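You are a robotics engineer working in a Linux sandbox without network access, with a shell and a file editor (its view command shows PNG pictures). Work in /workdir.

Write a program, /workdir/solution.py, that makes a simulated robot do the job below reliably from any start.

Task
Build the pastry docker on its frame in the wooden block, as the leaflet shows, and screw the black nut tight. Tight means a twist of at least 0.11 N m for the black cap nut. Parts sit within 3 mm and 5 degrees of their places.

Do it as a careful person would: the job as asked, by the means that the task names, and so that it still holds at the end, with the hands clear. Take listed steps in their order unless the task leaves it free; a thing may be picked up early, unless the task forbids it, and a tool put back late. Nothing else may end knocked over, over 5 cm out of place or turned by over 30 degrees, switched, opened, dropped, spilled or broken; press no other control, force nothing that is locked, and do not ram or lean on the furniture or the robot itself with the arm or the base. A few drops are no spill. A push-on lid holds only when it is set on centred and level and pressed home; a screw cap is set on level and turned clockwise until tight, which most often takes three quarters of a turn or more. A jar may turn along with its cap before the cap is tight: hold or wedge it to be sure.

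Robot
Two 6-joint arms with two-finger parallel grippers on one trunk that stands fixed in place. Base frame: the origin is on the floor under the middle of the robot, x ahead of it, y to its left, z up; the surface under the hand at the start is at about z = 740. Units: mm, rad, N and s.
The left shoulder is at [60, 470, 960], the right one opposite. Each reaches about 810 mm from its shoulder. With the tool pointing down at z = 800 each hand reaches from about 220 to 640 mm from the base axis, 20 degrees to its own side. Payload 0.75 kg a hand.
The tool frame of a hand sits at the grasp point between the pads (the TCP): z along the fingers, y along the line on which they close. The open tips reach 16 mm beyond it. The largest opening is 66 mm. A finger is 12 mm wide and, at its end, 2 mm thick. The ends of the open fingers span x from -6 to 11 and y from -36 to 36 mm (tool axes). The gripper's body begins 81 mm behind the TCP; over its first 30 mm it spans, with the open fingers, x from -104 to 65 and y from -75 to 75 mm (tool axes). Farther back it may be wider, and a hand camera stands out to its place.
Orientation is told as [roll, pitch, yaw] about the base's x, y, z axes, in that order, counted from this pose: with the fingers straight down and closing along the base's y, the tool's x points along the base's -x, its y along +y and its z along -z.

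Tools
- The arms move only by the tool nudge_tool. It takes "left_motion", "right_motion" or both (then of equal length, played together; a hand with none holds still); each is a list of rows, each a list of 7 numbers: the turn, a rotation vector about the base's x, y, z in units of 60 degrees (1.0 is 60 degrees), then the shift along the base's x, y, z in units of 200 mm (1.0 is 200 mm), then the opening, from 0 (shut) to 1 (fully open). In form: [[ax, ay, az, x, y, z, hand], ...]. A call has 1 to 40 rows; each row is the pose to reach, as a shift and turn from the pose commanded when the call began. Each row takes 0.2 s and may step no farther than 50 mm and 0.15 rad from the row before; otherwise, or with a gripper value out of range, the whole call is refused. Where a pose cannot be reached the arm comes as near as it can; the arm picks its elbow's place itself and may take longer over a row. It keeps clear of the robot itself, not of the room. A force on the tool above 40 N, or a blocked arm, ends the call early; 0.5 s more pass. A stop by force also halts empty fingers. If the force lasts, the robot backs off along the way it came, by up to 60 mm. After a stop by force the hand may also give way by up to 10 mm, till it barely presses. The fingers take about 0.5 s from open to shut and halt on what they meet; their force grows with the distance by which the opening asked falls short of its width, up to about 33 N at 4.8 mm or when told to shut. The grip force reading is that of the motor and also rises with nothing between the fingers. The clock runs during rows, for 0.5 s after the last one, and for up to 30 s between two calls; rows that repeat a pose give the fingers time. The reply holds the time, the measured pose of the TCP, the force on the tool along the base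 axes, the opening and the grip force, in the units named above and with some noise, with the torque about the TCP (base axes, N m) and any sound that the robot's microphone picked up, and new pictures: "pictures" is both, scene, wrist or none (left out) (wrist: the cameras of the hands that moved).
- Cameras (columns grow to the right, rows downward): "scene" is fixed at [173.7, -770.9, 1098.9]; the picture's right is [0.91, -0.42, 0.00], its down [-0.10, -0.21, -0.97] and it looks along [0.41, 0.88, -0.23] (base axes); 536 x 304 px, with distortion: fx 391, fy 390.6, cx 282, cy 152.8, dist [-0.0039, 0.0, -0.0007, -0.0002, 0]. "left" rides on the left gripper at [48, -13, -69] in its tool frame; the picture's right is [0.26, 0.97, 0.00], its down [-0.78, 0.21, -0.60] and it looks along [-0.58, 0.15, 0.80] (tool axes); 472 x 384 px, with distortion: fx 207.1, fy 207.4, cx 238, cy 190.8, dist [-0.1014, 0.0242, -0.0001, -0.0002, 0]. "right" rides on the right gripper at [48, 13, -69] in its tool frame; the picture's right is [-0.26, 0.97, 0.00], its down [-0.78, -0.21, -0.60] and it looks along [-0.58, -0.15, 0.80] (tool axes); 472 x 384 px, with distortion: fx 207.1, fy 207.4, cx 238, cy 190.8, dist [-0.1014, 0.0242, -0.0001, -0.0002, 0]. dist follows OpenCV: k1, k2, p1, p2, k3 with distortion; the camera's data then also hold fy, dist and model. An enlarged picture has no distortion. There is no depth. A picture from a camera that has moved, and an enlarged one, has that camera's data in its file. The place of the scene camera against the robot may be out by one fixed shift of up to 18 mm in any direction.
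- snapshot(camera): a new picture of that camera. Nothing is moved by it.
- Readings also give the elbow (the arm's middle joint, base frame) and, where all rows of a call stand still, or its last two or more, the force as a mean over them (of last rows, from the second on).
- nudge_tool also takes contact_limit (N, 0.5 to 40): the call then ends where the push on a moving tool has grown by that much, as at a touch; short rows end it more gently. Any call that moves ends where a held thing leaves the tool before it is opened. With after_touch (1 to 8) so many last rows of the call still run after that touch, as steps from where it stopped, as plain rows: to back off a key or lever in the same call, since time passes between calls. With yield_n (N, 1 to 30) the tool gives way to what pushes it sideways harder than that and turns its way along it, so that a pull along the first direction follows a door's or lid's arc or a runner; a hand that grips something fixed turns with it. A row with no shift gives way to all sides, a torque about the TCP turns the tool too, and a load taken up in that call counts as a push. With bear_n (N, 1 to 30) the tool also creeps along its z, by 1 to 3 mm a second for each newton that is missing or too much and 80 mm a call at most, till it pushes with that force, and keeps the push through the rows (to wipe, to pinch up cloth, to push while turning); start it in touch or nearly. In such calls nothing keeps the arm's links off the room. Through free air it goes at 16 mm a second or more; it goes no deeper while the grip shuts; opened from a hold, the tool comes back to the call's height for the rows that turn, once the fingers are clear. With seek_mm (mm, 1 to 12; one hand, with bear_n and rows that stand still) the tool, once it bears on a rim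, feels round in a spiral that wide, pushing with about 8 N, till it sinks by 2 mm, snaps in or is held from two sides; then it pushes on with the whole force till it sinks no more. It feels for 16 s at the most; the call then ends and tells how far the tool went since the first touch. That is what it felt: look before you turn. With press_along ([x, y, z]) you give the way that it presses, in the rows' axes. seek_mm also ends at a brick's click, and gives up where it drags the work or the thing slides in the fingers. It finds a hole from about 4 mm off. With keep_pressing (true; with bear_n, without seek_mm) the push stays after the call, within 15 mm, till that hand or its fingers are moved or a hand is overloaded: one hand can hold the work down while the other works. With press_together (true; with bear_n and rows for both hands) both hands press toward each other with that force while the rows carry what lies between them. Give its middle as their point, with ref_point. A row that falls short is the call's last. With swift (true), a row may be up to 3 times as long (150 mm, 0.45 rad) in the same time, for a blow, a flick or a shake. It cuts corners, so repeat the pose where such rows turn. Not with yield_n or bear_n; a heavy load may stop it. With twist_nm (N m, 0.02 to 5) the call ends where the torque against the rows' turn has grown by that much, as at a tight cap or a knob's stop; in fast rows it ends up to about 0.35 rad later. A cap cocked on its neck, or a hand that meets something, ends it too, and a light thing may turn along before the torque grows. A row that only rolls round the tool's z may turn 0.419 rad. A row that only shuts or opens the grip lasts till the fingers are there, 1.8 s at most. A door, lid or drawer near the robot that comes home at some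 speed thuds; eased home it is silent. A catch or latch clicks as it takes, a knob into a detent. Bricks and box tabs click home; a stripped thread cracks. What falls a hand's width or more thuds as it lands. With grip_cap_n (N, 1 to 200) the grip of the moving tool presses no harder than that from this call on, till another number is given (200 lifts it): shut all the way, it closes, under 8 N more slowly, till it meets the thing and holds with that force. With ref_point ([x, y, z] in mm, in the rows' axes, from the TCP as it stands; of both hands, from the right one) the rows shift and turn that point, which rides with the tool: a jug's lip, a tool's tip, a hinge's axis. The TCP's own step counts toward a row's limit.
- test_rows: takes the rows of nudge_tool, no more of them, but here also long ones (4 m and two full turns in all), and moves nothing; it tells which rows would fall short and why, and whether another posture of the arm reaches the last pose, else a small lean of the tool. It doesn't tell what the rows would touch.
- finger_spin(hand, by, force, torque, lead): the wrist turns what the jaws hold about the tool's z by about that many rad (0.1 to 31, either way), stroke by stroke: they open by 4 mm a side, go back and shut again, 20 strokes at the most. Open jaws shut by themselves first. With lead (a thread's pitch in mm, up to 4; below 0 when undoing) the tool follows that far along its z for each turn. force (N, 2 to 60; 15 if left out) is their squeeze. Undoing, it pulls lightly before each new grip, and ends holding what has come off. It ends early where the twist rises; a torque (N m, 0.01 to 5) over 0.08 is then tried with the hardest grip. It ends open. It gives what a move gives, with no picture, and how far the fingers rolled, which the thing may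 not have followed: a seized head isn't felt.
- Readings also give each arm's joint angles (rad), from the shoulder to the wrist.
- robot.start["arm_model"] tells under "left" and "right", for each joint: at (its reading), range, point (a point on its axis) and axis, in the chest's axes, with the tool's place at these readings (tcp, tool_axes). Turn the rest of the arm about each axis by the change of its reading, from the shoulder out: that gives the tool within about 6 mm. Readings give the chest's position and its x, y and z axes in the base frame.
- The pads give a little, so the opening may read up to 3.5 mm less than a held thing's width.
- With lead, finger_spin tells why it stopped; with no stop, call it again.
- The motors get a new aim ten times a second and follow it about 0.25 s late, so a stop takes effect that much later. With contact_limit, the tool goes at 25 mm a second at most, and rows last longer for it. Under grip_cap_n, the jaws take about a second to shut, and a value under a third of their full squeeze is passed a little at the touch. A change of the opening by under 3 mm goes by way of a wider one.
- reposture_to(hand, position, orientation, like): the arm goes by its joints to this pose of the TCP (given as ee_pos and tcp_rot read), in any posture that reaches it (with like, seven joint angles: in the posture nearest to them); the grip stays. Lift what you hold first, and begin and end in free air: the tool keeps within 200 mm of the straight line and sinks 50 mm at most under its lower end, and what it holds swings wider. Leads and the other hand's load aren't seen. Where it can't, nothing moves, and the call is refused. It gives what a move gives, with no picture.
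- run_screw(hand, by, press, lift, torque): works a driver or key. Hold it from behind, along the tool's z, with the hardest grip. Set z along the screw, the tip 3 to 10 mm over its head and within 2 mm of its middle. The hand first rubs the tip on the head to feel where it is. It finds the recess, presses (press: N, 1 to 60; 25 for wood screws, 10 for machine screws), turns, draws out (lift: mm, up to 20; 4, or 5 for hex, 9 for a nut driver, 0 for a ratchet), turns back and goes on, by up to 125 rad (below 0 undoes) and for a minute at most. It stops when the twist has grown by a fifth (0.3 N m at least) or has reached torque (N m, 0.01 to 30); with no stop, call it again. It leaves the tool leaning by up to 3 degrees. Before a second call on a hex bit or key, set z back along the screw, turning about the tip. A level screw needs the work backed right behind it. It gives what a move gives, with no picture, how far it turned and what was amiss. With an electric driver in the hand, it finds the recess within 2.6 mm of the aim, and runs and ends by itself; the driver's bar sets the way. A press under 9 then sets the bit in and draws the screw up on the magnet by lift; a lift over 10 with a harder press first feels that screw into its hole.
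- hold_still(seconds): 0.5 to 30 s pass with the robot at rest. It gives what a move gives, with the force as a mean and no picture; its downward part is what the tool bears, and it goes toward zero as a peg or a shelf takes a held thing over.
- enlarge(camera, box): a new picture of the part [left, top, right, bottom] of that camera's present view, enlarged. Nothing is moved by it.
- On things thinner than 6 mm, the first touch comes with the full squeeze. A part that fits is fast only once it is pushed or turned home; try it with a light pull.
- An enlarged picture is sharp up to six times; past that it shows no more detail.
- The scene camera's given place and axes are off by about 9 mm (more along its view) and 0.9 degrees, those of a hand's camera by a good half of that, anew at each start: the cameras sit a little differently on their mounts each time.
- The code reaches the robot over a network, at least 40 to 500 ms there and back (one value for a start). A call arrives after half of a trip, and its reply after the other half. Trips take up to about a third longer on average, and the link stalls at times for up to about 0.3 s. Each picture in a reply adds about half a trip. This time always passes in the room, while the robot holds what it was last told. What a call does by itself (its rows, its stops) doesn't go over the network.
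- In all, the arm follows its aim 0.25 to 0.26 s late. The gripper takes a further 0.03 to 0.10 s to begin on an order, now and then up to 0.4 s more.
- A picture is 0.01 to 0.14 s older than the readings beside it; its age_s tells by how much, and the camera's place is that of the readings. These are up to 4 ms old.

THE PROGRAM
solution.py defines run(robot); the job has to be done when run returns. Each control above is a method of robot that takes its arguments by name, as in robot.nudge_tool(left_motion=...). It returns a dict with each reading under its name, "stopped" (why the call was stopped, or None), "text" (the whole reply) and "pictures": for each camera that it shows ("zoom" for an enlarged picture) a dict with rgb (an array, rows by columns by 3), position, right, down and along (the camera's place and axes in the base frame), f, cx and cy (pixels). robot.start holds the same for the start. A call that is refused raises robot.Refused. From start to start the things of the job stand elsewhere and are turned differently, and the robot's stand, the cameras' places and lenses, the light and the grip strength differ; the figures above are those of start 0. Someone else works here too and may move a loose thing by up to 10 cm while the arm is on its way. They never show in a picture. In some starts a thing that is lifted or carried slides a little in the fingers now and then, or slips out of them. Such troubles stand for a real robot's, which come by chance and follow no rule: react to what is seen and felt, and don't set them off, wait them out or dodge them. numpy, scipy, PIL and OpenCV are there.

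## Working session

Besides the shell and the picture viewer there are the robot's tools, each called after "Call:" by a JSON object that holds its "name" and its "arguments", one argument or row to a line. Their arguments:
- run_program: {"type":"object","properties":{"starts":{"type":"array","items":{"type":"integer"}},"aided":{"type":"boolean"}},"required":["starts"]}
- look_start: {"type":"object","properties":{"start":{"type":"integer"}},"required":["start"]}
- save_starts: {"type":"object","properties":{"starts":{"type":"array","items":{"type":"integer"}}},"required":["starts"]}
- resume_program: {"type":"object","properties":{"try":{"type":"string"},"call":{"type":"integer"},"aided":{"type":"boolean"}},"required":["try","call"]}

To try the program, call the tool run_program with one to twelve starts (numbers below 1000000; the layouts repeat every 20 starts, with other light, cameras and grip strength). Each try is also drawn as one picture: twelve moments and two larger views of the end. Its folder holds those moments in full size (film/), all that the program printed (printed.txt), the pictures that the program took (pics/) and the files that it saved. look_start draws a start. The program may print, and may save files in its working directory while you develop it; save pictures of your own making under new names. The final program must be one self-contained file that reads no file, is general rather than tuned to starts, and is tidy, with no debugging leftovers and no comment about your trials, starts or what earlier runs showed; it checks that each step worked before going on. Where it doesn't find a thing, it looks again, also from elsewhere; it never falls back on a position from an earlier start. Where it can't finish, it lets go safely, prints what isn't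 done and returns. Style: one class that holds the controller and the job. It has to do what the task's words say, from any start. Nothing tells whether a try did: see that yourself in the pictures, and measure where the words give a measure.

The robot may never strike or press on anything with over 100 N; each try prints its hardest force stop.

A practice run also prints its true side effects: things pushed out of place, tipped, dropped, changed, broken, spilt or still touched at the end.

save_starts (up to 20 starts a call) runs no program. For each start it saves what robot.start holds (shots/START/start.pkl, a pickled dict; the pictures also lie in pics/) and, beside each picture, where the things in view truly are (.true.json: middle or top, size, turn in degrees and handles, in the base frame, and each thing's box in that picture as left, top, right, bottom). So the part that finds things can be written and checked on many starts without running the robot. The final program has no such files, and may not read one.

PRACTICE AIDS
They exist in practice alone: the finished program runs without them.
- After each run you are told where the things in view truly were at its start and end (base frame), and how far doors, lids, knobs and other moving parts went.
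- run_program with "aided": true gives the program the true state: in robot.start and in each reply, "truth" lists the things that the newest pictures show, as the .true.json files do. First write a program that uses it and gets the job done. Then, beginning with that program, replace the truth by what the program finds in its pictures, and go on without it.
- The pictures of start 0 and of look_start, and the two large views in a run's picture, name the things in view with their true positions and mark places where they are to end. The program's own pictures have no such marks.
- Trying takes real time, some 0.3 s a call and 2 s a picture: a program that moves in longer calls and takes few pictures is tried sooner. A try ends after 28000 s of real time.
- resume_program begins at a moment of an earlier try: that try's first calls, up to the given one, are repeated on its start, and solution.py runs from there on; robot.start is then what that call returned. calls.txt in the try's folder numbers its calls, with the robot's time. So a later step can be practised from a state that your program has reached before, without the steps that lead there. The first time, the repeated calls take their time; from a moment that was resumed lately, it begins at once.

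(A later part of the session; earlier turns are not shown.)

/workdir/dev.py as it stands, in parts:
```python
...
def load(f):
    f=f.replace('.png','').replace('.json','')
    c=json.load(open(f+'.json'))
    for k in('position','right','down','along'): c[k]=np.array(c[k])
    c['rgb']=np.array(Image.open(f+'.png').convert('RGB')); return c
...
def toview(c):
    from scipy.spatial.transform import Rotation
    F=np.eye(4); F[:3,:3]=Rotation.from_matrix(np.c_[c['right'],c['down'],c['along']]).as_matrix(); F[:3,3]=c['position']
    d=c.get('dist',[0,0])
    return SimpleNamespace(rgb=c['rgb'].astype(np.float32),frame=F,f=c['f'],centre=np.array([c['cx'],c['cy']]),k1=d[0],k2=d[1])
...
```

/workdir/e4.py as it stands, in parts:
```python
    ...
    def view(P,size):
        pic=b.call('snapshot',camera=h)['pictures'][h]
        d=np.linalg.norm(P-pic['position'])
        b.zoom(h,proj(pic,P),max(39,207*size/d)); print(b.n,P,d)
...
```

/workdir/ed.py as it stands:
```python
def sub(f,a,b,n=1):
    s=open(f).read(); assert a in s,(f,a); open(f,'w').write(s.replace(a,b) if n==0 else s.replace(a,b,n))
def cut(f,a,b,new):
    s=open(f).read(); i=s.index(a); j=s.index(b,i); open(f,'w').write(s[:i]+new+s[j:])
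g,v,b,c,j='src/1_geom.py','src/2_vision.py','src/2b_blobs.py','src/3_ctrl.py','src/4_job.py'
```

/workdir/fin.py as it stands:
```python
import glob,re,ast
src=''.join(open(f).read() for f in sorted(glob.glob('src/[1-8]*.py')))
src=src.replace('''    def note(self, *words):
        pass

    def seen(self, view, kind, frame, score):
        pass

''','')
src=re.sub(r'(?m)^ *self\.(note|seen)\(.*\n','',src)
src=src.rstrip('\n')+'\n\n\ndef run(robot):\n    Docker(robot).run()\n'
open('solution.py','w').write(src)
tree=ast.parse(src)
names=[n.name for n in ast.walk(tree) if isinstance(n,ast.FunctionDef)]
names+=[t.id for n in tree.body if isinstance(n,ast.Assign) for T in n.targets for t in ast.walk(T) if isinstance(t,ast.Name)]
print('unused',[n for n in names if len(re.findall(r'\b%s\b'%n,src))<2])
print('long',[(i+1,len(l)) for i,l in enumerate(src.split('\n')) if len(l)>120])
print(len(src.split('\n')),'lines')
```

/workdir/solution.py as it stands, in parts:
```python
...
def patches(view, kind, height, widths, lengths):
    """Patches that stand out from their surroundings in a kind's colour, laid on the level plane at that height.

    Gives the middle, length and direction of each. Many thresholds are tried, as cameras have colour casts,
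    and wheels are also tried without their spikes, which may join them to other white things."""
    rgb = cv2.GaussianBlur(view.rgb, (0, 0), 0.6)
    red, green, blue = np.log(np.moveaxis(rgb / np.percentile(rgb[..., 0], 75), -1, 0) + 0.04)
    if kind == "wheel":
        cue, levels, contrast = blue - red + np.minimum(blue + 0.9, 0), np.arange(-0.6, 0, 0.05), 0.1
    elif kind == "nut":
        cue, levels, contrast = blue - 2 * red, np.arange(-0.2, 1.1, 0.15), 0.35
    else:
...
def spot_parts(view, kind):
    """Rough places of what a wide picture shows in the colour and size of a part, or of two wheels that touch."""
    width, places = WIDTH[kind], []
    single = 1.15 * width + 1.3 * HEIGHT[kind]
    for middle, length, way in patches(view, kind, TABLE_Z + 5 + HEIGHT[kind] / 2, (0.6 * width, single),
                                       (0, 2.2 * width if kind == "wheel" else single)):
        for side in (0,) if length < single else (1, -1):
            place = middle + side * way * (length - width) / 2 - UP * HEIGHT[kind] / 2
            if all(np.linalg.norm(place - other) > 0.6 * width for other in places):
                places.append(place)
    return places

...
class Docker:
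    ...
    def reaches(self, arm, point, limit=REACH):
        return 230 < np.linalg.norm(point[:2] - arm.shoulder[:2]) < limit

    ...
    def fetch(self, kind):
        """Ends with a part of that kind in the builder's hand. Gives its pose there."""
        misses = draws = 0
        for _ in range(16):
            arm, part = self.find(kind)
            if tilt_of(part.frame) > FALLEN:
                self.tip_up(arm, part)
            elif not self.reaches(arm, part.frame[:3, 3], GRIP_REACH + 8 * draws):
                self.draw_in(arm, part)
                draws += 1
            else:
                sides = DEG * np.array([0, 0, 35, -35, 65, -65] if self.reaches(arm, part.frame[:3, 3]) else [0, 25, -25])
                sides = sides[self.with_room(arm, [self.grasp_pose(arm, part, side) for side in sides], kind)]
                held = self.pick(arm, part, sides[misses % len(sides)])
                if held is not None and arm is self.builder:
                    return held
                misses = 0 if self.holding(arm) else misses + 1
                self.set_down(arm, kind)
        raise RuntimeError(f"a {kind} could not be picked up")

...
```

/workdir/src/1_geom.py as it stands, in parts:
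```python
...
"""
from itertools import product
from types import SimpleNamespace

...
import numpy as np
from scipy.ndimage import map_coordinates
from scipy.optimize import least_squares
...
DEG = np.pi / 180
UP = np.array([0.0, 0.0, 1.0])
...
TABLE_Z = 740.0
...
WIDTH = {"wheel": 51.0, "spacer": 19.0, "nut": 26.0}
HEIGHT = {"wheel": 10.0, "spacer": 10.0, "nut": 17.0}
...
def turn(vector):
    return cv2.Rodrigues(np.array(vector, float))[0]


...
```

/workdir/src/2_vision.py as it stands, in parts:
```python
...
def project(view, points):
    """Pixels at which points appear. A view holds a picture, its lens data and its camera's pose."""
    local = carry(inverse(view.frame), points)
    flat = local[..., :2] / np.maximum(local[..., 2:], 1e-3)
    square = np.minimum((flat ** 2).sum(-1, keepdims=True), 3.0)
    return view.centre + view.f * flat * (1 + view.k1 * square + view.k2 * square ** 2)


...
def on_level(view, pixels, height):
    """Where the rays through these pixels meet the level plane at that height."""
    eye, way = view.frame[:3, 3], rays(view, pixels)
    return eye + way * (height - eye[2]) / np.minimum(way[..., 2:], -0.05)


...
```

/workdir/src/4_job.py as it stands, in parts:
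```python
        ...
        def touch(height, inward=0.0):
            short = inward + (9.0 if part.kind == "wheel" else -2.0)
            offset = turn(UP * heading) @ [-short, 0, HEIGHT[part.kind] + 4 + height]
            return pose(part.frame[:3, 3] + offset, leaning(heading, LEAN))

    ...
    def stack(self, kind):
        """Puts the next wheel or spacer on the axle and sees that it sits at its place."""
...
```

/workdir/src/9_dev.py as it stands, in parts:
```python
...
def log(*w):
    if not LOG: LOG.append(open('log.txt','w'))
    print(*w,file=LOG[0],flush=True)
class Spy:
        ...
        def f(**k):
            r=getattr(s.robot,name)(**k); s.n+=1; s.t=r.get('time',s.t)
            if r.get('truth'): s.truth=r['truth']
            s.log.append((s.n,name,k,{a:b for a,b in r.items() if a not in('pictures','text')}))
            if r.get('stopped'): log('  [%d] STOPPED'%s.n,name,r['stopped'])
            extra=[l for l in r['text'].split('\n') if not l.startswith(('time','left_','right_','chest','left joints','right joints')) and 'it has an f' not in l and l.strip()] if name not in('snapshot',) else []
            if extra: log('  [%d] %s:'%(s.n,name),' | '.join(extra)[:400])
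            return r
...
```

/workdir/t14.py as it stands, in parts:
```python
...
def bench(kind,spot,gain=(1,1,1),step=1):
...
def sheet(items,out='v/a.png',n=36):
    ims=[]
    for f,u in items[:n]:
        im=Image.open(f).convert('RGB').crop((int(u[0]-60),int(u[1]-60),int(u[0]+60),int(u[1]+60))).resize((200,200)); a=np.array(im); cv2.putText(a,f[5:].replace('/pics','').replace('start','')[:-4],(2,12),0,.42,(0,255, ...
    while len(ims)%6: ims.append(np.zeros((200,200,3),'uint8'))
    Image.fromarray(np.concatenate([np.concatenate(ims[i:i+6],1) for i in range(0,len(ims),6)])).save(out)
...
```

```bash
cd /workdir; cp src/2b_blobs.py v/blobs_027.py; cat > src/2b_blobs.py <<'E'


def colour_cue(view, kind):
    """How much each pixel has of a kind's colour, thresholds to try on that, and the least contrast of a part."""
    rgb = cv2.GaussianBlur(view.rgb, (0, 0), 0.6)
    red, green, blue = np.log(np.moveaxis(rgb / np.percentile(rgb[..., 0], 75), -1, 0) + 0.04)
    if kind == "wheel":
        return blue - red + np.minimum(blue + 0.9, 0), np.arange(-0.6, 0, 0.05), 0.1
    if kind == "nut":
        return blue - 2 * red, np.arange(-0.2, 1.1, 0.15), 0.35
    return red - green, np.arange(0.45, 0.95, 0.12), 0.1


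def patches(view, kind, height, widths, lengths):
    """Patches that stand out from their surroundings in a kind's colour, laid on the level plane at that height.

    Gives the middle, length and direction of each. Many thresholds are tried, as cameras have colour casts."""
    cue, levels, contrast = colour_cue(view, kind)
    found = []
    for level in levels:
        for contour in cv2.findContours(np.uint8(cue > level), cv2.RETR_LIST, cv2.CHAIN_APPROX_NONE)[0]:
            if not 20 < -cv2.contourArea(contour, True) < 20000:
                continue
            middle, sides, angle = cv2.minAreaRect(np.float32(on_level(view, contour[:, 0], height)[:, :2]))
            if not (widths[0] < min(sides) < widths[1] and lengths[0] < max(sides) < lengths[1]
                    and np.linalg.norm(middle - view.frame[:2, 3]) < 420):
                continue
            patch = cv2.drawContours(np.zeros(cue.shape, np.uint8), [contour], 0, 1, -1)
            around = cv2.dilate(patch, np.ones((11, 11))) > cv2.dilate(patch, np.ones((5, 5)))
            margin = min(np.median(cue[patch > 0]) - level, level - np.percentile(cue[around], 60))
            if margin > contrast:
                way = turn(UP * (angle + 90 * (sides[1] > sides[0])) * DEG)[:, 0]
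                found.append((margin, np.array([*middle, height]), max(sides), way))
    return [entry[1:] for entry in sorted(found, key=lambda entry: -entry[0])]


def spike_rings(view):
    """Places at which twelve spikes stand round a white hub. This finds wheels that touch other white things."""
    steps, span = np.arange(-330, 330, 1.5), np.arange(-27, 28, 1.5)
    table = np.stack(np.broadcast_arrays(view.frame[0, 3] + steps, view.frame[1, 3] + steps[:, None], TABLE_Z + 5), -1)
    cue = np.float32(np.clip(colour_cue(view, "wheel")[0], -0.9, 0))
    from_above = cv2.remap(cue, np.float32(project(view, table)), None, cv2.INTER_LINEAR, borderValue=-0.9)
    radius, angle = np.hypot(span, span[:, None]), np.arctan2(span, span[:, None])
    ring, hub = (mask / mask.sum() for mask in (np.abs(radius - 21) < 4, radius < 14))
    spiked = np.hypot(*(cv2.filter2D(from_above, -1, ring * wave(12 * angle)) for wave in (np.cos, np.sin)))
    peaks = (spiked > 0.028) & (spiked == maximum_filter(spiked, 25))
    return list(table[peaks & (cv2.filter2D(from_above, -1, hub - ring) > 0.1)])


def spot_parts(view, kind):
    """Rough places of what a wide picture shows in the colour and size of a part, or of two wheels that touch."""
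    width, found = WIDTH[kind], []
    single = 1.15 * width + 1.3 * HEIGHT[kind]
    for middle, length, way in patches(view, kind, TABLE_Z + 5 + HEIGHT[kind] / 2, (0.6 * width, single),
                                       (0, 2.2 * width if kind == "wheel" else single)):
        for side in (0,) if length < single else (1, -1):
            found.append(middle + side * way * (length - width) / 2 - UP * HEIGHT[kind] / 2)
    places = []
    for place in found + (spike_rings(view) if kind == "wheel" else []):
        if all(np.linalg.norm(place - other) > 0.6 * width for other in places):
            places.append(place)
    return places
E
python - <<'E'
from ed import *
sub(g,"from itertools import product\n","")
sub(g,"import map_coordinates","import map_coordinates, maximum_filter")
E
cat > t26.py <<'E'
from t14 import *
import itertools
O=dict(L); O['product']=itertools.product; exec(open('v/blobs_027.py').read(),O)
print(len(V))
for name,S in (('old',O),('new',L)):
    M,F=bench('wheel',S['spot_parts'],step=2)
    for g_ in ((1.08,1,.86),(.88,1,1.12)): bench('wheel',S['spot_parts'],g_,5)
sheet(F[::max(1,len(F)//18)][:18])
for D,p,cam in (('runs/024_start3',(700,136,745.),'left'),('runs/024_start0',(681,-134,745.),'right'),('runs/028_start3',(703,135,745.),'left')):
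  for S in (O,L):
    print(D,[f[-12:].strip('/')[:3] for f in sorted(glob.glob(D+'/pics/*_%s.png'%cam)) if int(f.split('/')[-1][:3])>62 and any(np.linalg.norm(q-p)<30 for q in S['spot_parts'](toview(load(f)),'wheel'))])
E
python t26.py; grep -n product src/*.py
```

```text
583
wheel (1, 1, 1) hit 199 miss 0 false 4 ms 256
wheel (1.08, 1, 0.86) hit 80 miss 0 false 2 ms 155
wheel (0.88, 1, 1.12) hit 80 miss 0 false 25 ms 211
wheel (1, 1, 1) hit 199 miss 0 false 13 ms 186
wheel (1.08, 1, 0.86) hit 80 miss 0 false 2 ms 182
wheel (0.88, 1, 1.12) hit 80 miss 0 false 37 ms 180
runs/024_start3 ['128', '130']
runs/024_start3 ['087', '128', '130']
runs/024_start0 ['12_', '47_', '50_']
runs/024_start0 ['10_', '12_', '45_', '47_', '50_']
runs/028_start3 ['151']
runs/028_start3 ['106', '113', '151', '153', '155']
```

```bash
cd /workdir; sed -i 's/spiked > 0.028/spiked > 0.032/' src/2b_blobs.py; awk '/FAR spacer/{f=1} /FAR nut/{f=0} f' runs/028_start14/log.txt | grep -v 'calibration' | cut -c1-130 | awk 'NR<45 || NR>1000' ; echo ...;  awk '/FAR spacer/{f=1} /FAR nut/{f=0} f' runs/028_start14/log.txt | grep -v calibration | grep -B14 -A4 'GOT spacer' | cut -c1-130
```

```text
[152 318s] FAR spacer [702.  85. 740.]
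[154 322s] scan [('wheel', [629.0, 302.0]), ('spacer', [703.0, 83.0]), ('nut', [520.0, 308.0])]
[156 326s] scan [('spacer', [707.0, 82.0])]
[157 326s] seen spacer [707.39  82.8  744.22] axis [ 0.2  -0.29] score 0.84
[157 326s]    TRUE red spacer [698.0, 71.0, 745.0] tilt 0 yaw -104.0
[158 326s] seen spacer [707.47  82.64 743.94] axis [ 0.1  -0.18] score 0.79
[158 326s]    TRUE red spacer [698.0, 71.0, 745.0] tilt 0 yaw -104.0
[160 333s] seen spacer [707.46  82.6  744.59] axis [-0.17 -0.16] score 0.83
[160 333s]    TRUE red spacer [698.0, 71.0, 745.0] tilt 0 yaw -104.0
[161 336s] settle [ 0.02 -0.37 -1.71] [16.64 28.13 -0.05]
  [162] nudge_tool: left hand out of reach, approached as far as the arm can: row 13 (row 13: joint 2 at its end (1 is at the shou
[166 349s] scan [('wheel', [628.0, 306.0]), ('spacer', [705.0, 83.0])]
[168 353s] scan [('spacer', [705.0, 82.0])]
[169 353s] seen spacer [706.57  83.01 743.97] axis [ 0.24 -0.11] score 0.87
[169 353s]    TRUE red spacer [697.0, 72.0, 745.0] tilt 0 yaw -103.0
[170 353s] seen spacer [706.64  82.98 744.01] axis [ 0.07 -0.16] score 0.79
[170 353s]    TRUE red spacer [697.0, 72.0, 745.0] tilt 0 yaw -103.0
[172 360s] seen spacer [706.7   82.93 744.52] axis [-0.19 -0.07] score 0.76
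[172 360s]    TRUE red spacer [697.0, 72.0, 745.0] tilt 0 yaw -103.0
[173 364s] settle [ 0.   -0.22 -1.49] [16.55 27.25 -0.19]
  [174] nudge_tool: left hand out of reach, approached as far as the arm can: row 18 (row 18: joint 2 at its end (1 is at the shou
[178 376s] scan [('wheel', [628.0, 306.0]), ('spacer', [704.0, 84.0])]
[180 381s] scan [('spacer', [704.0, 84.0])]
[181 381s] seen spacer [705.17  84.16 743.82] axis [ 0.27 -0.29] score 0.85
[181 381s]    TRUE red spacer [696.0, 73.0, 745.0] tilt 0 yaw -103.0
[182 381s] seen spacer [705.24  84.01 743.76] axis [ 0.14 -0.02] score 0.87
[182 381s]    TRUE red spacer [696.0, 73.0, 745.0] tilt 0 yaw -103.0
[184 388s] seen spacer [705.41  83.76 744.37] axis [-0.02 -0.03] score 0.79
[184 388s]    TRUE red spacer [696.0, 73.0, 745.0] tilt 0 yaw -103.0
[185 391s] settle [ 0.07  0.26 -1.03] [16.1  26.55 -0.02]
  [186] nudge_tool: left hand out of reach, approached as far as the arm can: row 21 (row 21: joint 2 at its end (1 is at the shou
[190 404s] scan [('wheel', [628.0, 306.0]), ('spacer', [702.0, 85.0])]
[192 409s] scan [('spacer', [703.0, 85.0])]
[193 409s] seen spacer [704.79  84.67 743.65] axis [ 0.25 -0.15] score 0.81
[193 409s]    TRUE red spacer [695.0, 73.0, 745.0] tilt 0 yaw -103.0
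[194 409s] seen spacer [704.88  84.62 743.54] axis [ 0.17 -0.13] score 0.83
[194 409s]    TRUE red spacer [695.0, 73.0, 745.0] tilt 0 yaw -103.0
[196 415s] seen spacer [704.81  84.49 744.23] axis [-0.09 -0.09] score 0.77
[196 415s]    TRUE red spacer [695.0, 73.0, 745.0] tilt 0 yaw -103.0
[197 419s] settle [-0.62  0.87 -1.39] [15.59 26.31  0.03]
  [198] nudge_tool: left hand out of reach, approached as far as the arm can: row 20 (row 20: joint 2 at its end (1 is at the shou
[202 432s] scan [('wheel', [628.0, 305.0]), ('spacer', [701.0, 85.0])]
[204 437s] scan [('spacer', [703.0, 84.0])]
[205 437s] seen spacer [704.14  84.7  743.53] axis [ 0.2  -0.36] score 0.81
...
[257 556s] held [3.82 0.74 3.84] axis [-0.79 -0.01 -0.61] width 17.5
[259 566s] set down [ 2.32 -4.67  7.96]
[263 573s] scan [('wheel', [545.0, 90.0]), ('wheel', [544.0, 38.0]), ('wheel', [545.0, -59.0]), ('wheel', [545.0, -116.0]), ('spac
[264 573s] seen spacer [368.38  -5.82 742.94] axis [ 0.18 -0.29] score 0.81
[264 573s]    TRUE red spacer [358.0, -11.0, 745.0] tilt 0 yaw -131.0
[265 573s] seen spacer [368.47  -5.91 742.77] axis [ 0.1  -0.31] score 0.81
[265 573s]    TRUE red spacer [358.0, -11.0, 745.0] tilt 0 yaw -131.0
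[268 581s] seen spacer [368.77  -5.94 743.51] axis [ 0.06 -0.09] score 0.82
[268 581s]    TRUE red spacer [358.0, -11.0, 745.0] tilt 0 yaw -131.0
[269 584s] settle [ 0.33 -0.57  1.45] [-0.26 -0.12  0.11]
[270 585s] settle [0.13 0.22 0.92] [-0.02  0.03  0.18]
[273 588s] seen spacer [369.58  -7.49 767.65] axis [-0.22  0.39] score 0.83
[273 588s]    TRUE red spacer [359.0, -13.0, 769.0] tilt 0 yaw -131.0
[273 588s] held [5.43 0.65 1.55] axis [-0.41  0.   -0.91] width 17.1
[273 588s] GOT spacer
  [274] STOPPED nudge_tool stopped in row 11 (left hand): the held thing left the tool; the commanded pose is now the measured one
  [274] nudge_tool: stopped in row 11 (left hand): the held thing left the tool; the commanded pose is now the measured one
[275 593s] THREADED False
[278 598s] scan [('wheel', [629.0, 302.0]), ('nut', [521.0, 308.0])]
```

```bash
cd /workdir; python - <<'E'
from ed import *
sub(j,"""                sides = DEG * np.array([0, 0, 35, -35, 65, -65] if self.reaches(arm, part.frame[:3, 3]) else [0, 25, -25])
""","""                near = self.reaches(arm, part.frame[:3, 3])
                sides = DEG * np.array([0, 0, 35, -35, 65, -65] if near else [0, 25, -25])
""")
E
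python fin.py; wc -l solution.py; python -m pyflakes solution.py 2>&1 | head; cp solution.py final_029.py
```

```text
unused ['__init__']
long []
1254 lines
1253 solution.py
python3.13: No module named pyflakes
```

Call:
{"name": "run_program", "arguments": {
  "starts": [63,64,65,66,67,69,70,71,72,73,74,75]
}}

```text
start 63: the program ran to its end; ended at 929 s after 461 calls; force stops 0; side effects: none; picture: runs/029_start63/film.png
truly, at the start (base frame, mm): spiked wheel middle [508.0, 210.0, 754.0], turned -90.0 degrees; red spacer middle [648.0, -198.0, 754.0], turned -99.0 degrees; spiked wheel middle [533.0, -190.0, 754.0], turned -87.0 degrees; red spacer middle [621.0, 205.0, 754.0], turned -90.0 degrees; spiked wheel middle [616.0, 292.0, 754.0], turned -70.0 degrees; red spacer middle [515.0, -277.0, 754.0], turned -99.0 degrees; spiked wheel middle [625.0, -286.0, 754.0], turned -92.0 degrees; black cap nut middle [511.0, 298.0, 757.0], turned -90.0 degrees; docker frame middle [536.0, -13.0, 817.0], turned -90.0 degrees; wooden assembly block middle [536.0, 0.0, 783.0], turned -90.0 degrees; yellow cutting board middle [566.0, 250.0, 744.0], turned -90.0 degrees; yellow cutting board middle [581.0, -238.0, 744.0], turned -99.0 degrees
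truly, at the end (base frame, mm): spiked wheel middle [537.0, 64.0, 789.0], turned -123.0 degrees; red spacer middle [538.0, 64.0, 839.0], turned -75.0 degrees; spiked wheel middle [538.0, 64.0, 829.0], turned -123.0 degrees; red spacer middle [537.0, 64.0, 799.0], turned -130.0 degrees; spiked wheel middle [538.0, 64.0, 809.0], turned -123.0 degrees; red spacer middle [538.0, 64.0, 819.0], turned -70.0 degrees; spiked wheel middle [538.0, 64.0, 849.0], turned -63.0 degrees; black cap nut middle [538.0, 64.0, 864.0], turned -103.0 degrees; yellow cutting board middle [564.0, 246.0, 744.0], turned -90.0 degrees; yellow cutting board middle [581.0, -238.0, 744.0], turned -99.0 degrees; docker frame middle [532.0, -14.0, 817.0], turned -94.0 degrees; wooden assembly block middle [533.0, -1.0, 783.0], turned -94.0 degrees
The nut bears a twist of 0.26 N m.
The docker is built and its nut is tight.

start 64: the program ran to its end; ended at 1000 s after 506 calls; force stops 0; side effects: none; picture: runs/029_start64/film.png
truly, at the start (base frame, mm): spiked wheel middle [507.0, 217.0, 754.0], turned -94.0 degrees; red spacer middle [627.0, -182.0, 754.0], turned -90.0 degrees; spiked wheel middle [512.0, -193.0, 754.0], turned -78.0 degrees; red spacer middle [619.0, 205.0, 754.0], turned -94.0 degrees; spiked wheel middle [620.0, 292.0, 754.0], turned -74.0 degrees; red spacer middle [507.0, -281.0, 754.0], turned -90.0 degrees; spiked wheel middle [617.0, -272.0, 754.0], turned -83.0 degrees; black cap nut middle [515.0, 305.0, 757.0], turned -94.0 degrees; docker frame middle [536.0, -13.0, 817.0], turned -90.0 degrees; wooden assembly block middle [536.0, 0.0, 783.0], turned -90.0 degrees; yellow cutting board middle [567.0, 253.0, 744.0], turned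 -94.0 degrees
truly, at the end (base frame, mm): spiked wheel middle [540.0, 65.0, 789.0], turned -121.0 degrees; red spacer middle [540.0, 65.0, 839.0], turned -65.0 degrees; spiked wheel middle [539.0, 65.0, 829.0], turned -90.0 degrees; red spacer middle [540.0, 65.0, 799.0], turned -130.0 degrees; spiked wheel middle [540.0, 65.0, 809.0], turned -120.0 degrees; red spacer middle [540.0, 65.0, 819.0], turned -60.0 degrees; spiked wheel middle [540.0, 65.0, 849.0], turned -31.0 degrees; black cap nut middle [540.0, 65.0, 864.0], turned -100.0 degrees; yellow cutting board middle [567.0, 253.0, 744.0], turned -94.0 degrees; yellow cutting board middle [568.0, -234.0, 744.0], turned -90.0 degrees; docker frame middle [536.0, -14.0, 817.0], turned -93.0 degrees; wooden assembly block middle [537.0, -1.0, 783.0], turned -92.0 degrees
The nut bears a twist of 0.24 N m.
The docker is built and its nut is tight.

start 65: the program ran to its end; ended at 788 s after 415 calls; force stops 0; side effects: none; picture: runs/029_start65/film.png
truly, at the start (base frame, mm): spiked wheel middle [511.0, 197.0, 754.0], turned -89.0 degrees; red spacer middle [625.0, -183.0, 754.0], turned -85.0 degrees; spiked wheel middle [511.0, -202.0, 754.0], turned -73.0 degrees; red spacer middle [625.0, 195.0, 754.0], turned -89.0 degrees; spiked wheel middle [617.0, 281.0, 754.0], turned -69.0 degrees; red spacer middle [513.0, -290.0, 754.0], turned -85.0 degrees; spiked wheel middle [622.0, -273.0, 754.0], turned -78.0 degrees; black cap nut middle [512.0, 285.0, 757.0], turned -89.0 degrees; docker frame middle [536.0, -13.0, 817.0], turned -90.0 degrees; wooden assembly block middle [536.0, 0.0, 783.0], turned -90.0 degrees; yellow cutting board middle [568.0, 238.0,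 744.0], turned -89.0 degrees
truly, at the end (base frame, mm): spiked wheel middle [537.0, 65.0, 789.0], turned -120.0 degrees; red spacer middle [538.0, 65.0, 839.0], turned -60.0 degrees; spiked wheel middle [538.0, 64.0, 829.0], turned -91.0 degrees; red spacer middle [537.0, 64.0, 799.0], turned -123.0 degrees; spiked wheel middle [537.0, 64.0, 809.0], turned -121.0 degrees; red spacer middle [538.0, 64.0, 819.0], turned -54.0 degrees; spiked wheel middle [539.0, 64.0, 849.0], turned -25.0 degrees; black cap nut middle [539.0, 64.0, 864.0], turned -97.0 degrees; yellow cutting board middle [569.0, -238.0, 744.0], turned -85.0 degrees; yellow cutting board middle [569.0, 238.0, 744.0], turned -89.0 degrees; docker frame middle [536.0, -14.0, 817.0], turned -91.0 degrees; wooden assembly block middle [536.0, -1.0, 783.0], turned -90.0 degrees
The nut bears a twist of 0.21 N m.
The docker is built and its nut is tight.

start 66: the program ran to its end; ended at 828 s after 443 calls; force stops 0; side effects: none; picture: runs/029_start66/film.png
truly, at the start (base frame, mm): spiked wheel middle [509.0, 213.0, 754.0], turned -89.0 degrees; red spacer middle [626.0, -200.0, 754.0], turned -90.0 degrees; spiked wheel middle [511.0, -210.0, 754.0], turned -78.0 degrees; red spacer middle [622.0, 211.0, 754.0], turned -89.0 degrees; spiked wheel middle [615.0, 298.0, 754.0], turned -69.0 degrees; red spacer middle [506.0, -298.0, 754.0], turned -90.0 degrees; spiked wheel middle [616.0, -290.0, 754.0], turned -83.0 degrees; black cap nut middle [510.0, 301.0, 757.0], turned -89.0 degrees; docker frame middle [536.0, -13.0, 817.0], turned -90.0 degrees; wooden assembly block middle [536.0, 0.0, 783.0], turned -90.0 degrees; yellow cutting board middle [566.0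, -250.0, 744.0], turned -90.0 degrees; yellow cutting board middle [566.0, 255.0, 744.0], turned -89.0 degrees
truly, at the end (base frame, mm): spiked wheel middle [536.0, 65.0, 789.0], turned -118.0 degrees; red spacer middle [537.0, 64.0, 839.0], turned -61.0 degrees; spiked wheel middle [537.0, 64.0, 829.0], turned -61.0 degrees; red spacer middle [536.0, 65.0, 799.0], turned -140.0 degrees; spiked wheel middle [537.0, 65.0, 809.0], turned -121.0 degrees; red spacer middle [537.0, 65.0, 819.0], turned -55.0 degrees; spiked wheel middle [537.0, 64.0, 849.0], turned -61.0 degrees; black cap nut middle [538.0, 65.0, 864.0], turned -94.0 degrees; yellow cutting board middle [566.0, -250.0, 744.0], turned -90.0 degrees; yellow cutting board middle [566.0, 252.0, 744.0], turned -89.0 degrees; docker frame middle [536.0, -13.0, 817.0], turned -91.0 degrees; wooden assembly block middle [536.0, 0.0, 783.0], turned -90.0 degrees
The nut bears a twist of 0.23 N m.
The docker is built and its nut is tight.

start 67: the program ran to its end; ended at 932 s after 454 calls; force stops 0; side effects: none; picture: runs/029_start67/film.png
truly, at the start (base frame, mm): spiked wheel middle [508.0, 210.0, 754.0], turned -90.0 degrees; red spacer middle [619.0, -184.0, 754.0], turned -81.0 degrees; spiked wheel middle [507.0, -211.0, 754.0], turned -69.0 degrees; red spacer middle [621.0, 205.0, 754.0], turned -90.0 degrees; spiked wheel middle [616.0, 292.0, 754.0], turned -70.0 degrees; red spacer middle [515.0, -299.0, 754.0], turned -81.0 degrees; spiked wheel middle [622.0, -275.0, 754.0], turned -74.0 degrees; black cap nut middle [511.0, 298.0, 757.0], turned -90.0 degrees; docker frame middle [536.0, -13.0, 817.0], turned -90.0 degrees; yellow cutting board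 middle [566.0, 250.0, 744.0], turned -90.0 degrees; wooden assembly block middle [536.0, 0.0, 783.0], turned -90.0 degrees; yellow cutting board middle [567.0, -242.0, 744.0], turned -81.0 degrees
truly, at the end (base frame, mm): spiked wheel middle [543.0, 62.0, 789.0], turned -123.0 degrees; red spacer middle [542.0, 61.0, 819.0], turned -55.0 degrees; spiked wheel middle [542.0, 61.0, 829.0], turned -31.0 degrees; red spacer middle [543.0, 61.0, 839.0], turned -136.0 degrees; spiked wheel middle [542.0, 61.0, 809.0], turned -123.0 degrees; red spacer middle [543.0, 61.0, 799.0], turned -50.0 degrees; spiked wheel middle [542.0, 61.0, 849.0], turned -31.0 degrees; black cap nut middle [543.0, 61.0, 864.0], turned -98.0 degrees; yellow cutting board middle [566.0, 250.0, 744.0], turned -90.0 degrees; yellow cutting board middle [567.0, -242.0, 744.0], turned -81.0 degrees; docker frame middle [537.0, -17.0, 817.0], turned -94.0 degrees; wooden assembly block middle [538.0, -4.0, 783.0], turned -94.0 degrees
The nut bears a twist of 0.27 N m.
The docker is built and its nut is tight.

start 69: the program ran to its end; ended at 807 s after 437 calls; force stops 0; side effects: none; picture: runs/029_start69/film.png
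truly, at the start (base frame, mm): spiked wheel middle [509.0, 210.0, 754.0], turned -95.0 degrees; red spacer middle [633.0, -199.0, 754.0], turned -94.0 degrees; spiked wheel middle [518.0, -201.0, 754.0], turned -82.0 degrees; red spacer middle [621.0, 194.0, 754.0], turned -95.0 degrees; spiked wheel middle [624.0, 282.0, 754.0], turned -75.0 degrees; red spacer middle [507.0, -288.0, 754.0], turned -94.0 degrees; spiked wheel middle [617.0, -288.0, 754.0], turned -87.0 degrees; black cap nut middle [520.0, 297.0, 757.0], turned -95.0 degrees; docker frame middle [536.0, -13.0, 817.0], turned -90.0 degrees; wooden assembly block middle [536.0, 0.0, 783.0], turned -90.0 degrees; yellow cutting board middle [570.0, 244.0, 744.0], turned -95.0 degrees
truly, at the end (base frame, mm): spiked wheel middle [539.0, 62.0, 789.0], turned -121.0 degrees; spiked wheel middle [539.0, 62.0, 849.0], turned -91.0 degrees; red spacer middle [539.0, 62.0, 799.0], turned -132.0 degrees; spiked wheel middle [539.0, 62.0, 809.0], turned -121.0 degrees; red spacer middle [539.0, 62.0, 819.0], turned -65.0 degrees; spiked wheel middle [539.0, 62.0, 829.0], turned -61.0 degrees; black cap nut middle [539.0, 62.0, 864.0], turned -101.0 degrees; yellow cutting board middle [570.0, -244.0, 744.0], turned -94.0 degrees; yellow cutting board middle [570.0, 244.0, 744.0], turned -95.0 degrees; docker frame middle [537.0, -16.0, 817.0], turned -92.0 degrees; wooden assembly block middle [537.0, -3.0, 783.0], turned -91.0 degrees
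The nut bears a twist of 0.20 N m.
The docker is built and its nut is tight.

start 70: the program ran to its end; ended at 881 s after 459 calls; force stops 1, the hardest at 40 N; side effects: none; picture: runs/029_start70/film.png
truly, at the start (base frame, mm): spiked wheel middle [507.0, 209.0, 754.0], turned -97.0 degrees; red spacer middle [632.0, -197.0, 754.0], turned -92.0 degrees; spiked wheel middle [517.0, -202.0, 754.0], turned -80.0 degrees; red spacer middle [618.0, 191.0, 754.0], turned -97.0 degrees; spiked wheel middle [623.0, 278.0, 754.0], turned -77.0 degrees; red spacer middle [508.0, -290.0, 754.0], turned -92.0 degrees; spiked wheel middle [618.0, -286.0, 754.0], turned -85.0 degrees; black cap nut middle [520.0, 296.0, 757.0], turned -97.0 degrees; docker frame middle [536.0, -13.0, 817.0], turned -90.0 degrees; wooden assembly block middle [536.0, 0.0, 783.0], turned -90.0 degrees; yellow cutting board middle [569.0, 242.0, 744.0], turned -97.0 degrees
truly, at the end (base frame, mm): spiked wheel middle [538.0, 63.0, 789.0], turned -120.0 degrees; red spacer middle [537.0, 63.0, 838.0], turned -90.0 degrees; spiked wheel middle [537.0, 63.0, 828.0], turned -90.0 degrees; red spacer middle [537.0, 63.0, 799.0], turned -112.0 degrees; spiked wheel middle [537.0, 64.0, 809.0], turned -119.0 degrees; red spacer middle [537.0, 64.0, 819.0], turned -44.0 degrees; spiked wheel middle [538.0, 63.0, 848.0], turned -30.0 degrees; black cap nut middle [526.0, 65.0, 868.0], turned -134.0 degrees; yellow cutting board middle [570.0, -244.0, 744.0], turned -92.0 degrees; yellow cutting board middle [569.0, 242.0, 744.0], turned -97.0 degrees; docker frame middle [536.0, -15.0, 817.0], turned -91.0 degrees; wooden assembly block middle [536.0,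 -1.0, 783.0], turned -90.0 degrees
Not done: no nut was found within reach. Still to fit: nut.

start 71: the program ran to its end; ended at 885 s after 426 calls; force stops 0; side effects: none; picture: runs/029_start71/film.png
truly, at the start (base frame, mm): spiked wheel middle [508.0, 210.0, 754.0], turned -90.0 degrees; red spacer middle [638.0, -201.0, 754.0], turned -96.0 degrees; spiked wheel middle [522.0, -199.0, 754.0], turned -84.0 degrees; red spacer middle [621.0, 205.0, 754.0], turned -90.0 degrees; spiked wheel middle [616.0, 292.0, 754.0], turned -70.0 degrees; red spacer middle [509.0, -286.0, 754.0], turned -96.0 degrees; spiked wheel middle [619.0, -289.0, 754.0], turned -89.0 degrees; black cap nut middle [511.0, 298.0, 757.0], turned -90.0 degrees; docker frame middle [536.0, -13.0, 817.0], turned -90.0 degrees; wooden assembly block middle [536.0, 0.0, 783.0], turned -90.0 degrees; yellow cutting board middle [566.0, 250.0, 744.0], turned -90.0 degrees
truly, at the end (base frame, mm): spiked wheel middle [539.0, 62.0, 789.0], turned -123.0 degrees; red spacer middle [540.0, 62.0, 839.0], turned -73.0 degrees; spiked wheel middle [539.0, 62.0, 829.0], turned -123.0 degrees; spiked wheel middle [539.0, 62.0, 809.0], turned -120.0 degrees; red spacer middle [540.0, 62.0, 819.0], turned -64.0 degrees; spiked wheel middle [540.0, 62.0, 849.0], turned -62.0 degrees; black cap nut middle [539.0, 62.0, 864.0], turned -96.0 degrees; yellow cutting board middle [566.0, 250.0, 744.0], turned -90.0 degrees; yellow cutting board middle [573.0, -245.0, 744.0], turned -96.0 degrees; docker frame middle [537.0, -16.0, 817.0], turned -91.0 degrees; wooden assembly block middle [538.0, -3.0, 783.0], turned -91.0 degrees
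The nut bears a twist of 0.23 N m.
The docker is built and its nut is tight.

start 72: the program ran to its end; ended at 949 s after 431 calls; force stops 0; side effects: none; picture: runs/029_start72/film.png
truly, at the start (base frame, mm): spiked wheel middle [508.0, 210.0, 754.0], turned -90.0 degrees; red spacer middle [625.0, -179.0, 754.0], turned -88.0 degrees; spiked wheel middle [510.0, -193.0, 754.0], turned -76.0 degrees; red spacer middle [621.0, 205.0, 754.0], turned -90.0 degrees; spiked wheel middle [616.0, 292.0, 754.0], turned -70.0 degrees; red spacer middle [509.0, -281.0, 754.0], turned -88.0 degrees; spiked wheel middle [618.0, -269.0, 754.0], turned -81.0 degrees; black cap nut middle [511.0, 298.0, 757.0], turned -90.0 degrees; docker frame middle [536.0, -13.0, 817.0], turned -90.0 degrees; wooden assembly block middle [536.0, 0.0, 783.0], turned -90.0 degrees; yellow cutting board middle [566.0, 250.0, 744.0], turned -90.0 degrees
truly, at the end (base frame, mm): spiked wheel middle [538.0, 62.0, 829.0], turned -61.0 degrees; spiked wheel middle [538.0, 62.0, 849.0], turned -31.0 degrees; black cap nut middle [538.0, 62.0, 864.0], turned -96.0 degrees; yellow cutting board middle [566.0, 249.0, 744.0], turned -90.0 degrees; yellow cutting board middle [567.0, -231.0, 744.0], turned -88.0 degrees; docker frame middle [537.0, -16.0, 817.0], turned -91.0 degrees
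The nut bears a twist of 0.17 N m.
The docker is built and its nut is tight.

start 73: the program ran to its end; ended at 786 s after 429 calls; force stops 0; side effects: none; picture: runs/029_start73/film.png
truly, at the start (base frame, mm): spiked wheel middle [508.0, 210.0, 754.0], turned -90.0 degrees; red spacer middle [626.0, -200.0, 754.0], turned -90.0 degrees; spiked wheel middle [511.0, -210.0, 754.0], turned -78.0 degrees; red spacer middle [621.0, 205.0, 754.0], turned -90.0 degrees; spiked wheel middle [616.0, 292.0, 754.0], turned -70.0 degrees; red spacer middle [506.0, -298.0, 754.0], turned -90.0 degrees; spiked wheel middle [616.0, -290.0, 754.0], turned -83.0 degrees; black cap nut middle [511.0, 298.0, 757.0], turned -90.0 degrees; docker frame middle [536.0, -13.0, 817.0], turned -90.0 degrees; wooden assembly block middle [536.0, 0.0, 783.0], turned -90.0 degrees; yellow cutting board middle [566.0, -250.0, 744.0], turned -90.0 degrees; yellow cutting board middle [566.0, 250.0, 744.0], turned -90.0 degrees
truly, at the end (base frame, mm): red spacer middle [540.0, 60.0, 839.0], turned -61.0 degrees; spiked wheel middle [540.0, 60.0, 829.0], turned -61.0 degrees; spiked wheel middle [540.0, 60.0, 809.0], turned -121.0 degrees; spiked wheel middle [540.0, 60.0, 849.0], turned -61.0 degrees; black cap nut middle [540.0, 61.0, 864.0], turned -96.0 degrees; yellow cutting board middle [566.0, 248.0, 744.0], turned -90.0 degrees; yellow cutting board middle [567.0, -251.0, 744.0], turned -90.0 degrees; docker frame middle [537.0, -18.0, 817.0], turned -92.0 degrees; wooden assembly block middle [538.0, -5.0, 783.0], turned -92.0 degrees
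The nut bears a twist of 0.22 N m.
The docker is built and its nut is tight.

start 74: the program ran to its end; ended at 828 s after 436 calls; force stops 0; side effects: none; picture: runs/029_start74/film.png
truly, at the start (base frame, mm): spiked wheel middle [508.0, 210.0, 754.0], turned -90.0 degrees; red spacer middle [626.0, -200.0, 754.0], turned -90.0 degrees; spiked wheel middle [511.0, -210.0, 754.0], turned -78.0 degrees; red spacer middle [621.0, 205.0, 754.0], turned -90.0 degrees; spiked wheel middle [616.0, 292.0, 754.0], turned -70.0 degrees; red spacer middle [506.0, -298.0, 754.0], turned -90.0 degrees; spiked wheel middle [616.0, -290.0, 754.0], turned -83.0 degrees; black cap nut middle [511.0, 298.0, 757.0], turned -90.0 degrees; docker frame middle [536.0, -13.0, 817.0], turned -90.0 degrees; yellow cutting board middle [566.0, -250.0, 744.0], turned -90.0 degrees; wooden assembly block middle [536.0, 0.0, 783.0], turned -90.0 degrees
truly, at the end (base frame, mm): spiked wheel middle [537.0, 65.0, 789.0], turned -120.0 degrees; red spacer middle [537.0, 65.0, 839.0], turned -57.0 degrees; spiked wheel middle [537.0, 65.0, 829.0], turned -57.0 degrees; red spacer middle [537.0, 64.0, 799.0], turned -127.0 degrees; spiked wheel middle [537.0, 64.0, 809.0], turned -121.0 degrees; red spacer middle [537.0, 65.0, 819.0], turned -57.0 degrees; spiked wheel middle [538.0, 65.0, 849.0], turned -27.0 degrees; black cap nut middle [538.0, 65.0, 864.0], turned -95.0 degrees; yellow cutting board middle [566.0, 250.0, 744.0], turned -90.0 degrees; yellow cutting board middle [566.0, -250.0, 744.0], turned -90.0 degrees; docker frame middle [536.0, -14.0, 817.0], turned -91.0 degrees; wooden assembly block middle [536.0, 0.0, 783.0], turned -90.0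 degrees
The nut bears a twist of 0.23 N m.
The docker is built and its nut is tight.

start 75: the program ran to its end; ended at 900 s after 419 calls; force stops 0; side effects: none; picture: runs/029_start75/film.png
truly, at the start (base frame, mm): spiked wheel middle [510.0, 215.0, 754.0], turned -96.0 degrees; red spacer middle [626.0, -200.0, 754.0], turned -90.0 degrees; spiked wheel middle [511.0, -210.0, 754.0], turned -78.0 degrees; red spacer middle [622.0, 198.0, 754.0], turned -96.0 degrees; spiked wheel middle [625.0, 285.0, 754.0], turned -76.0 degrees; red spacer middle [506.0, -298.0, 754.0], turned -90.0 degrees; spiked wheel middle [616.0, -290.0, 754.0], turned -83.0 degrees; black cap nut middle [521.0, 302.0, 757.0], turned -96.0 degrees; docker frame middle [536.0, -13.0, 817.0], turned -90.0 degrees; wooden assembly block middle [536.0, 0.0, 783.0], turned -90.0 degrees; yellow cutting board middle [566.0, -250.0, 744.0], turned -90.0 degrees; yellow cutting board middle [571.0, 249.0, 744.0], turned -96.0 degrees
truly, at the end (base frame, mm): spiked wheel middle [537.0, 64.0, 789.0], turned -121.0 degrees; red spacer middle [538.0, 64.0, 839.0], turned -46.0 degrees; spiked wheel middle [537.0, 64.0, 829.0], turned -60.0 degrees; red spacer middle [538.0, 64.0, 799.0], turned -136.0 degrees; spiked wheel middle [538.0, 64.0, 809.0], turned -120.0 degrees; red spacer middle [538.0, 64.0, 819.0], turned -35.0 degrees; spiked wheel middle [538.0, 64.0, 849.0], turned -30.0 degrees; black cap nut middle [538.0, 64.0, 864.0], turned -103.0 degrees; yellow cutting board middle [566.0, -250.0, 744.0], turned -90.0 degrees; yellow cutting board middle [569.0, 246.0, 744.0], turned -96.0 degrees; docker frame middle [533.0, -15.0, 817.0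], turned -93.0 degrees; wooden assembly block middle [534.0, -2.0, 783.0], turned -93.0 degrees
The nut bears a twist of 0.26 N m.
The docker is built and its nut is tight.
```

```bash
cd /workdir; D=runs/029_start70; grep -n -i 'stop\|repos' $D/calls.txt | cut -c1-160; sed -n 335,400p $D/calls.txt | cut -c1-40 | paste - - - ; ls $D; ls $D/pics | grep png | tail -75 | tr '\n' ' '
```

```text
1:1 0.9 s reposture_to
2:2 1.8 s reposture_to
77:77 144.8 s reposture_to
89:89 165.4 s reposture_to
101:101 186.1 s reposture_to
335 637.8 s nudge_tool	336 638.0 s enlarge	337 638.6 s enlarge
338 640.9 s nudge_tool	339 642.4 s nudge_tool	340 643.8 s nudge_tool
341 645.3 s nudge_tool	342 646.6 s nudge_tool	343 646.8 s enlarge
344 649.6 s nudge_tool	345 650.9 s nudge_tool	346 652.5 s nudge_tool
347 652.8 s enlarge	348 658.1 s nudge_tool	349 658.3 s snapshot
350 658.9 s enlarge	351 661.5 s enlarge	352 665.5 s nudge_tool
353 667.1 s nudge_tool	354 667.3 s enlarge	355 669.3 s nudge_tool
356 670.6 s nudge_tool	357 671.9 s nudge_tool	358 672.1 s enlarge
359 676.9 s nudge_tool	360 677.1 s enlarge	361 677.6 s enlarge
362 679.5 s nudge_tool	363 681.3 s nudge_tool	364 683.0 s nudge_tool
365 684.9 s nudge_tool	366 685.1 s enlarge	367 687.0 s nudge_tool
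368 687.2 s enlarge	369 687.7 s enlarge	370 689.5 s nudge_tool
371 690.8 s nudge_tool	372 692.1 s nudge_tool	373 693.9 s nudge_tool
374 694.1 s enlarge	375 698.9 s nudge_tool	376 699.1 s enlarge
377 701.1 s nudge_tool	378 704.5 s nudge_tool	379 704.7 s enlarge
380 706.2 s nudge_tool	381 707.5 s nudge_tool	382 707.7 s enlarge
383 709.2 s nudge_tool	384 710.5 s nudge_tool	385 710.8 s enlarge
386 712.4 s nudge_tool	387 713.8 s nudge_tool	388 714.0 s enlarge
389 716.3 s nudge_tool	390 717.6 s nudge_tool	391 719.0 s nudge_tool
392 722.6 s nudge_tool	393 722.8 s snapshot	394 726.9 s nudge_tool
395 727.1 s snapshot	396 731.2 s nudge_tool	397 731.4 s snapshot
398 735.5 s nudge_tool	399 735.7 s snapshot	400 739.7 s nudge_tool
calls.txt
film
film.png
pics
printed.txt
solution.py
309_zoom.png 313_right.png 314_zoom.png 315_zoom.png 318_zoom.png 322_zoom.png 330_left.png 331_zoom.png 332_zoom.png 335_zoom.png 339_zoom.png 341_zoom.png 342_zoom.png 348_zoom.png 352_zoom.png 355_right.png 356_zoom.png 359_zoom.png 363_zoom.png 371_left.png 372_zoom.png 375_zoom.png 379_zoom.png 382_zoom.png 383_zoom.png 389_zoom.png 393_zoom.png 395_left.png 396_zoom.png 397_zoom.png 400_zoom.png 405_zoom.png 407_zoom.png 408_zoom.png 413_zoom.png 415_zoom.png 416_zoom.png 421_zoom.png 423_zoom.png 426_zoom.png 430_zoom.png 433_zoom.png 436_zoom.png 441_left.png 443_left.png 445_left.png 447_left.png 449_left.png 452_left.png 454_left.png 456_left.png 459_right.png 461_right.png 463_right.png 465_right.png 467_right.png 470_right.png 472_right.png 474_right.png 477_left.png 479_left.png 481_left.png 483_left.png 485_left.png 487_left.png 490_left.png 492_left.png 495_right.png 497_right.png 499_right.png 501_right.png 503_right.png 505_right.png 507_right.png 510_right.png 
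```

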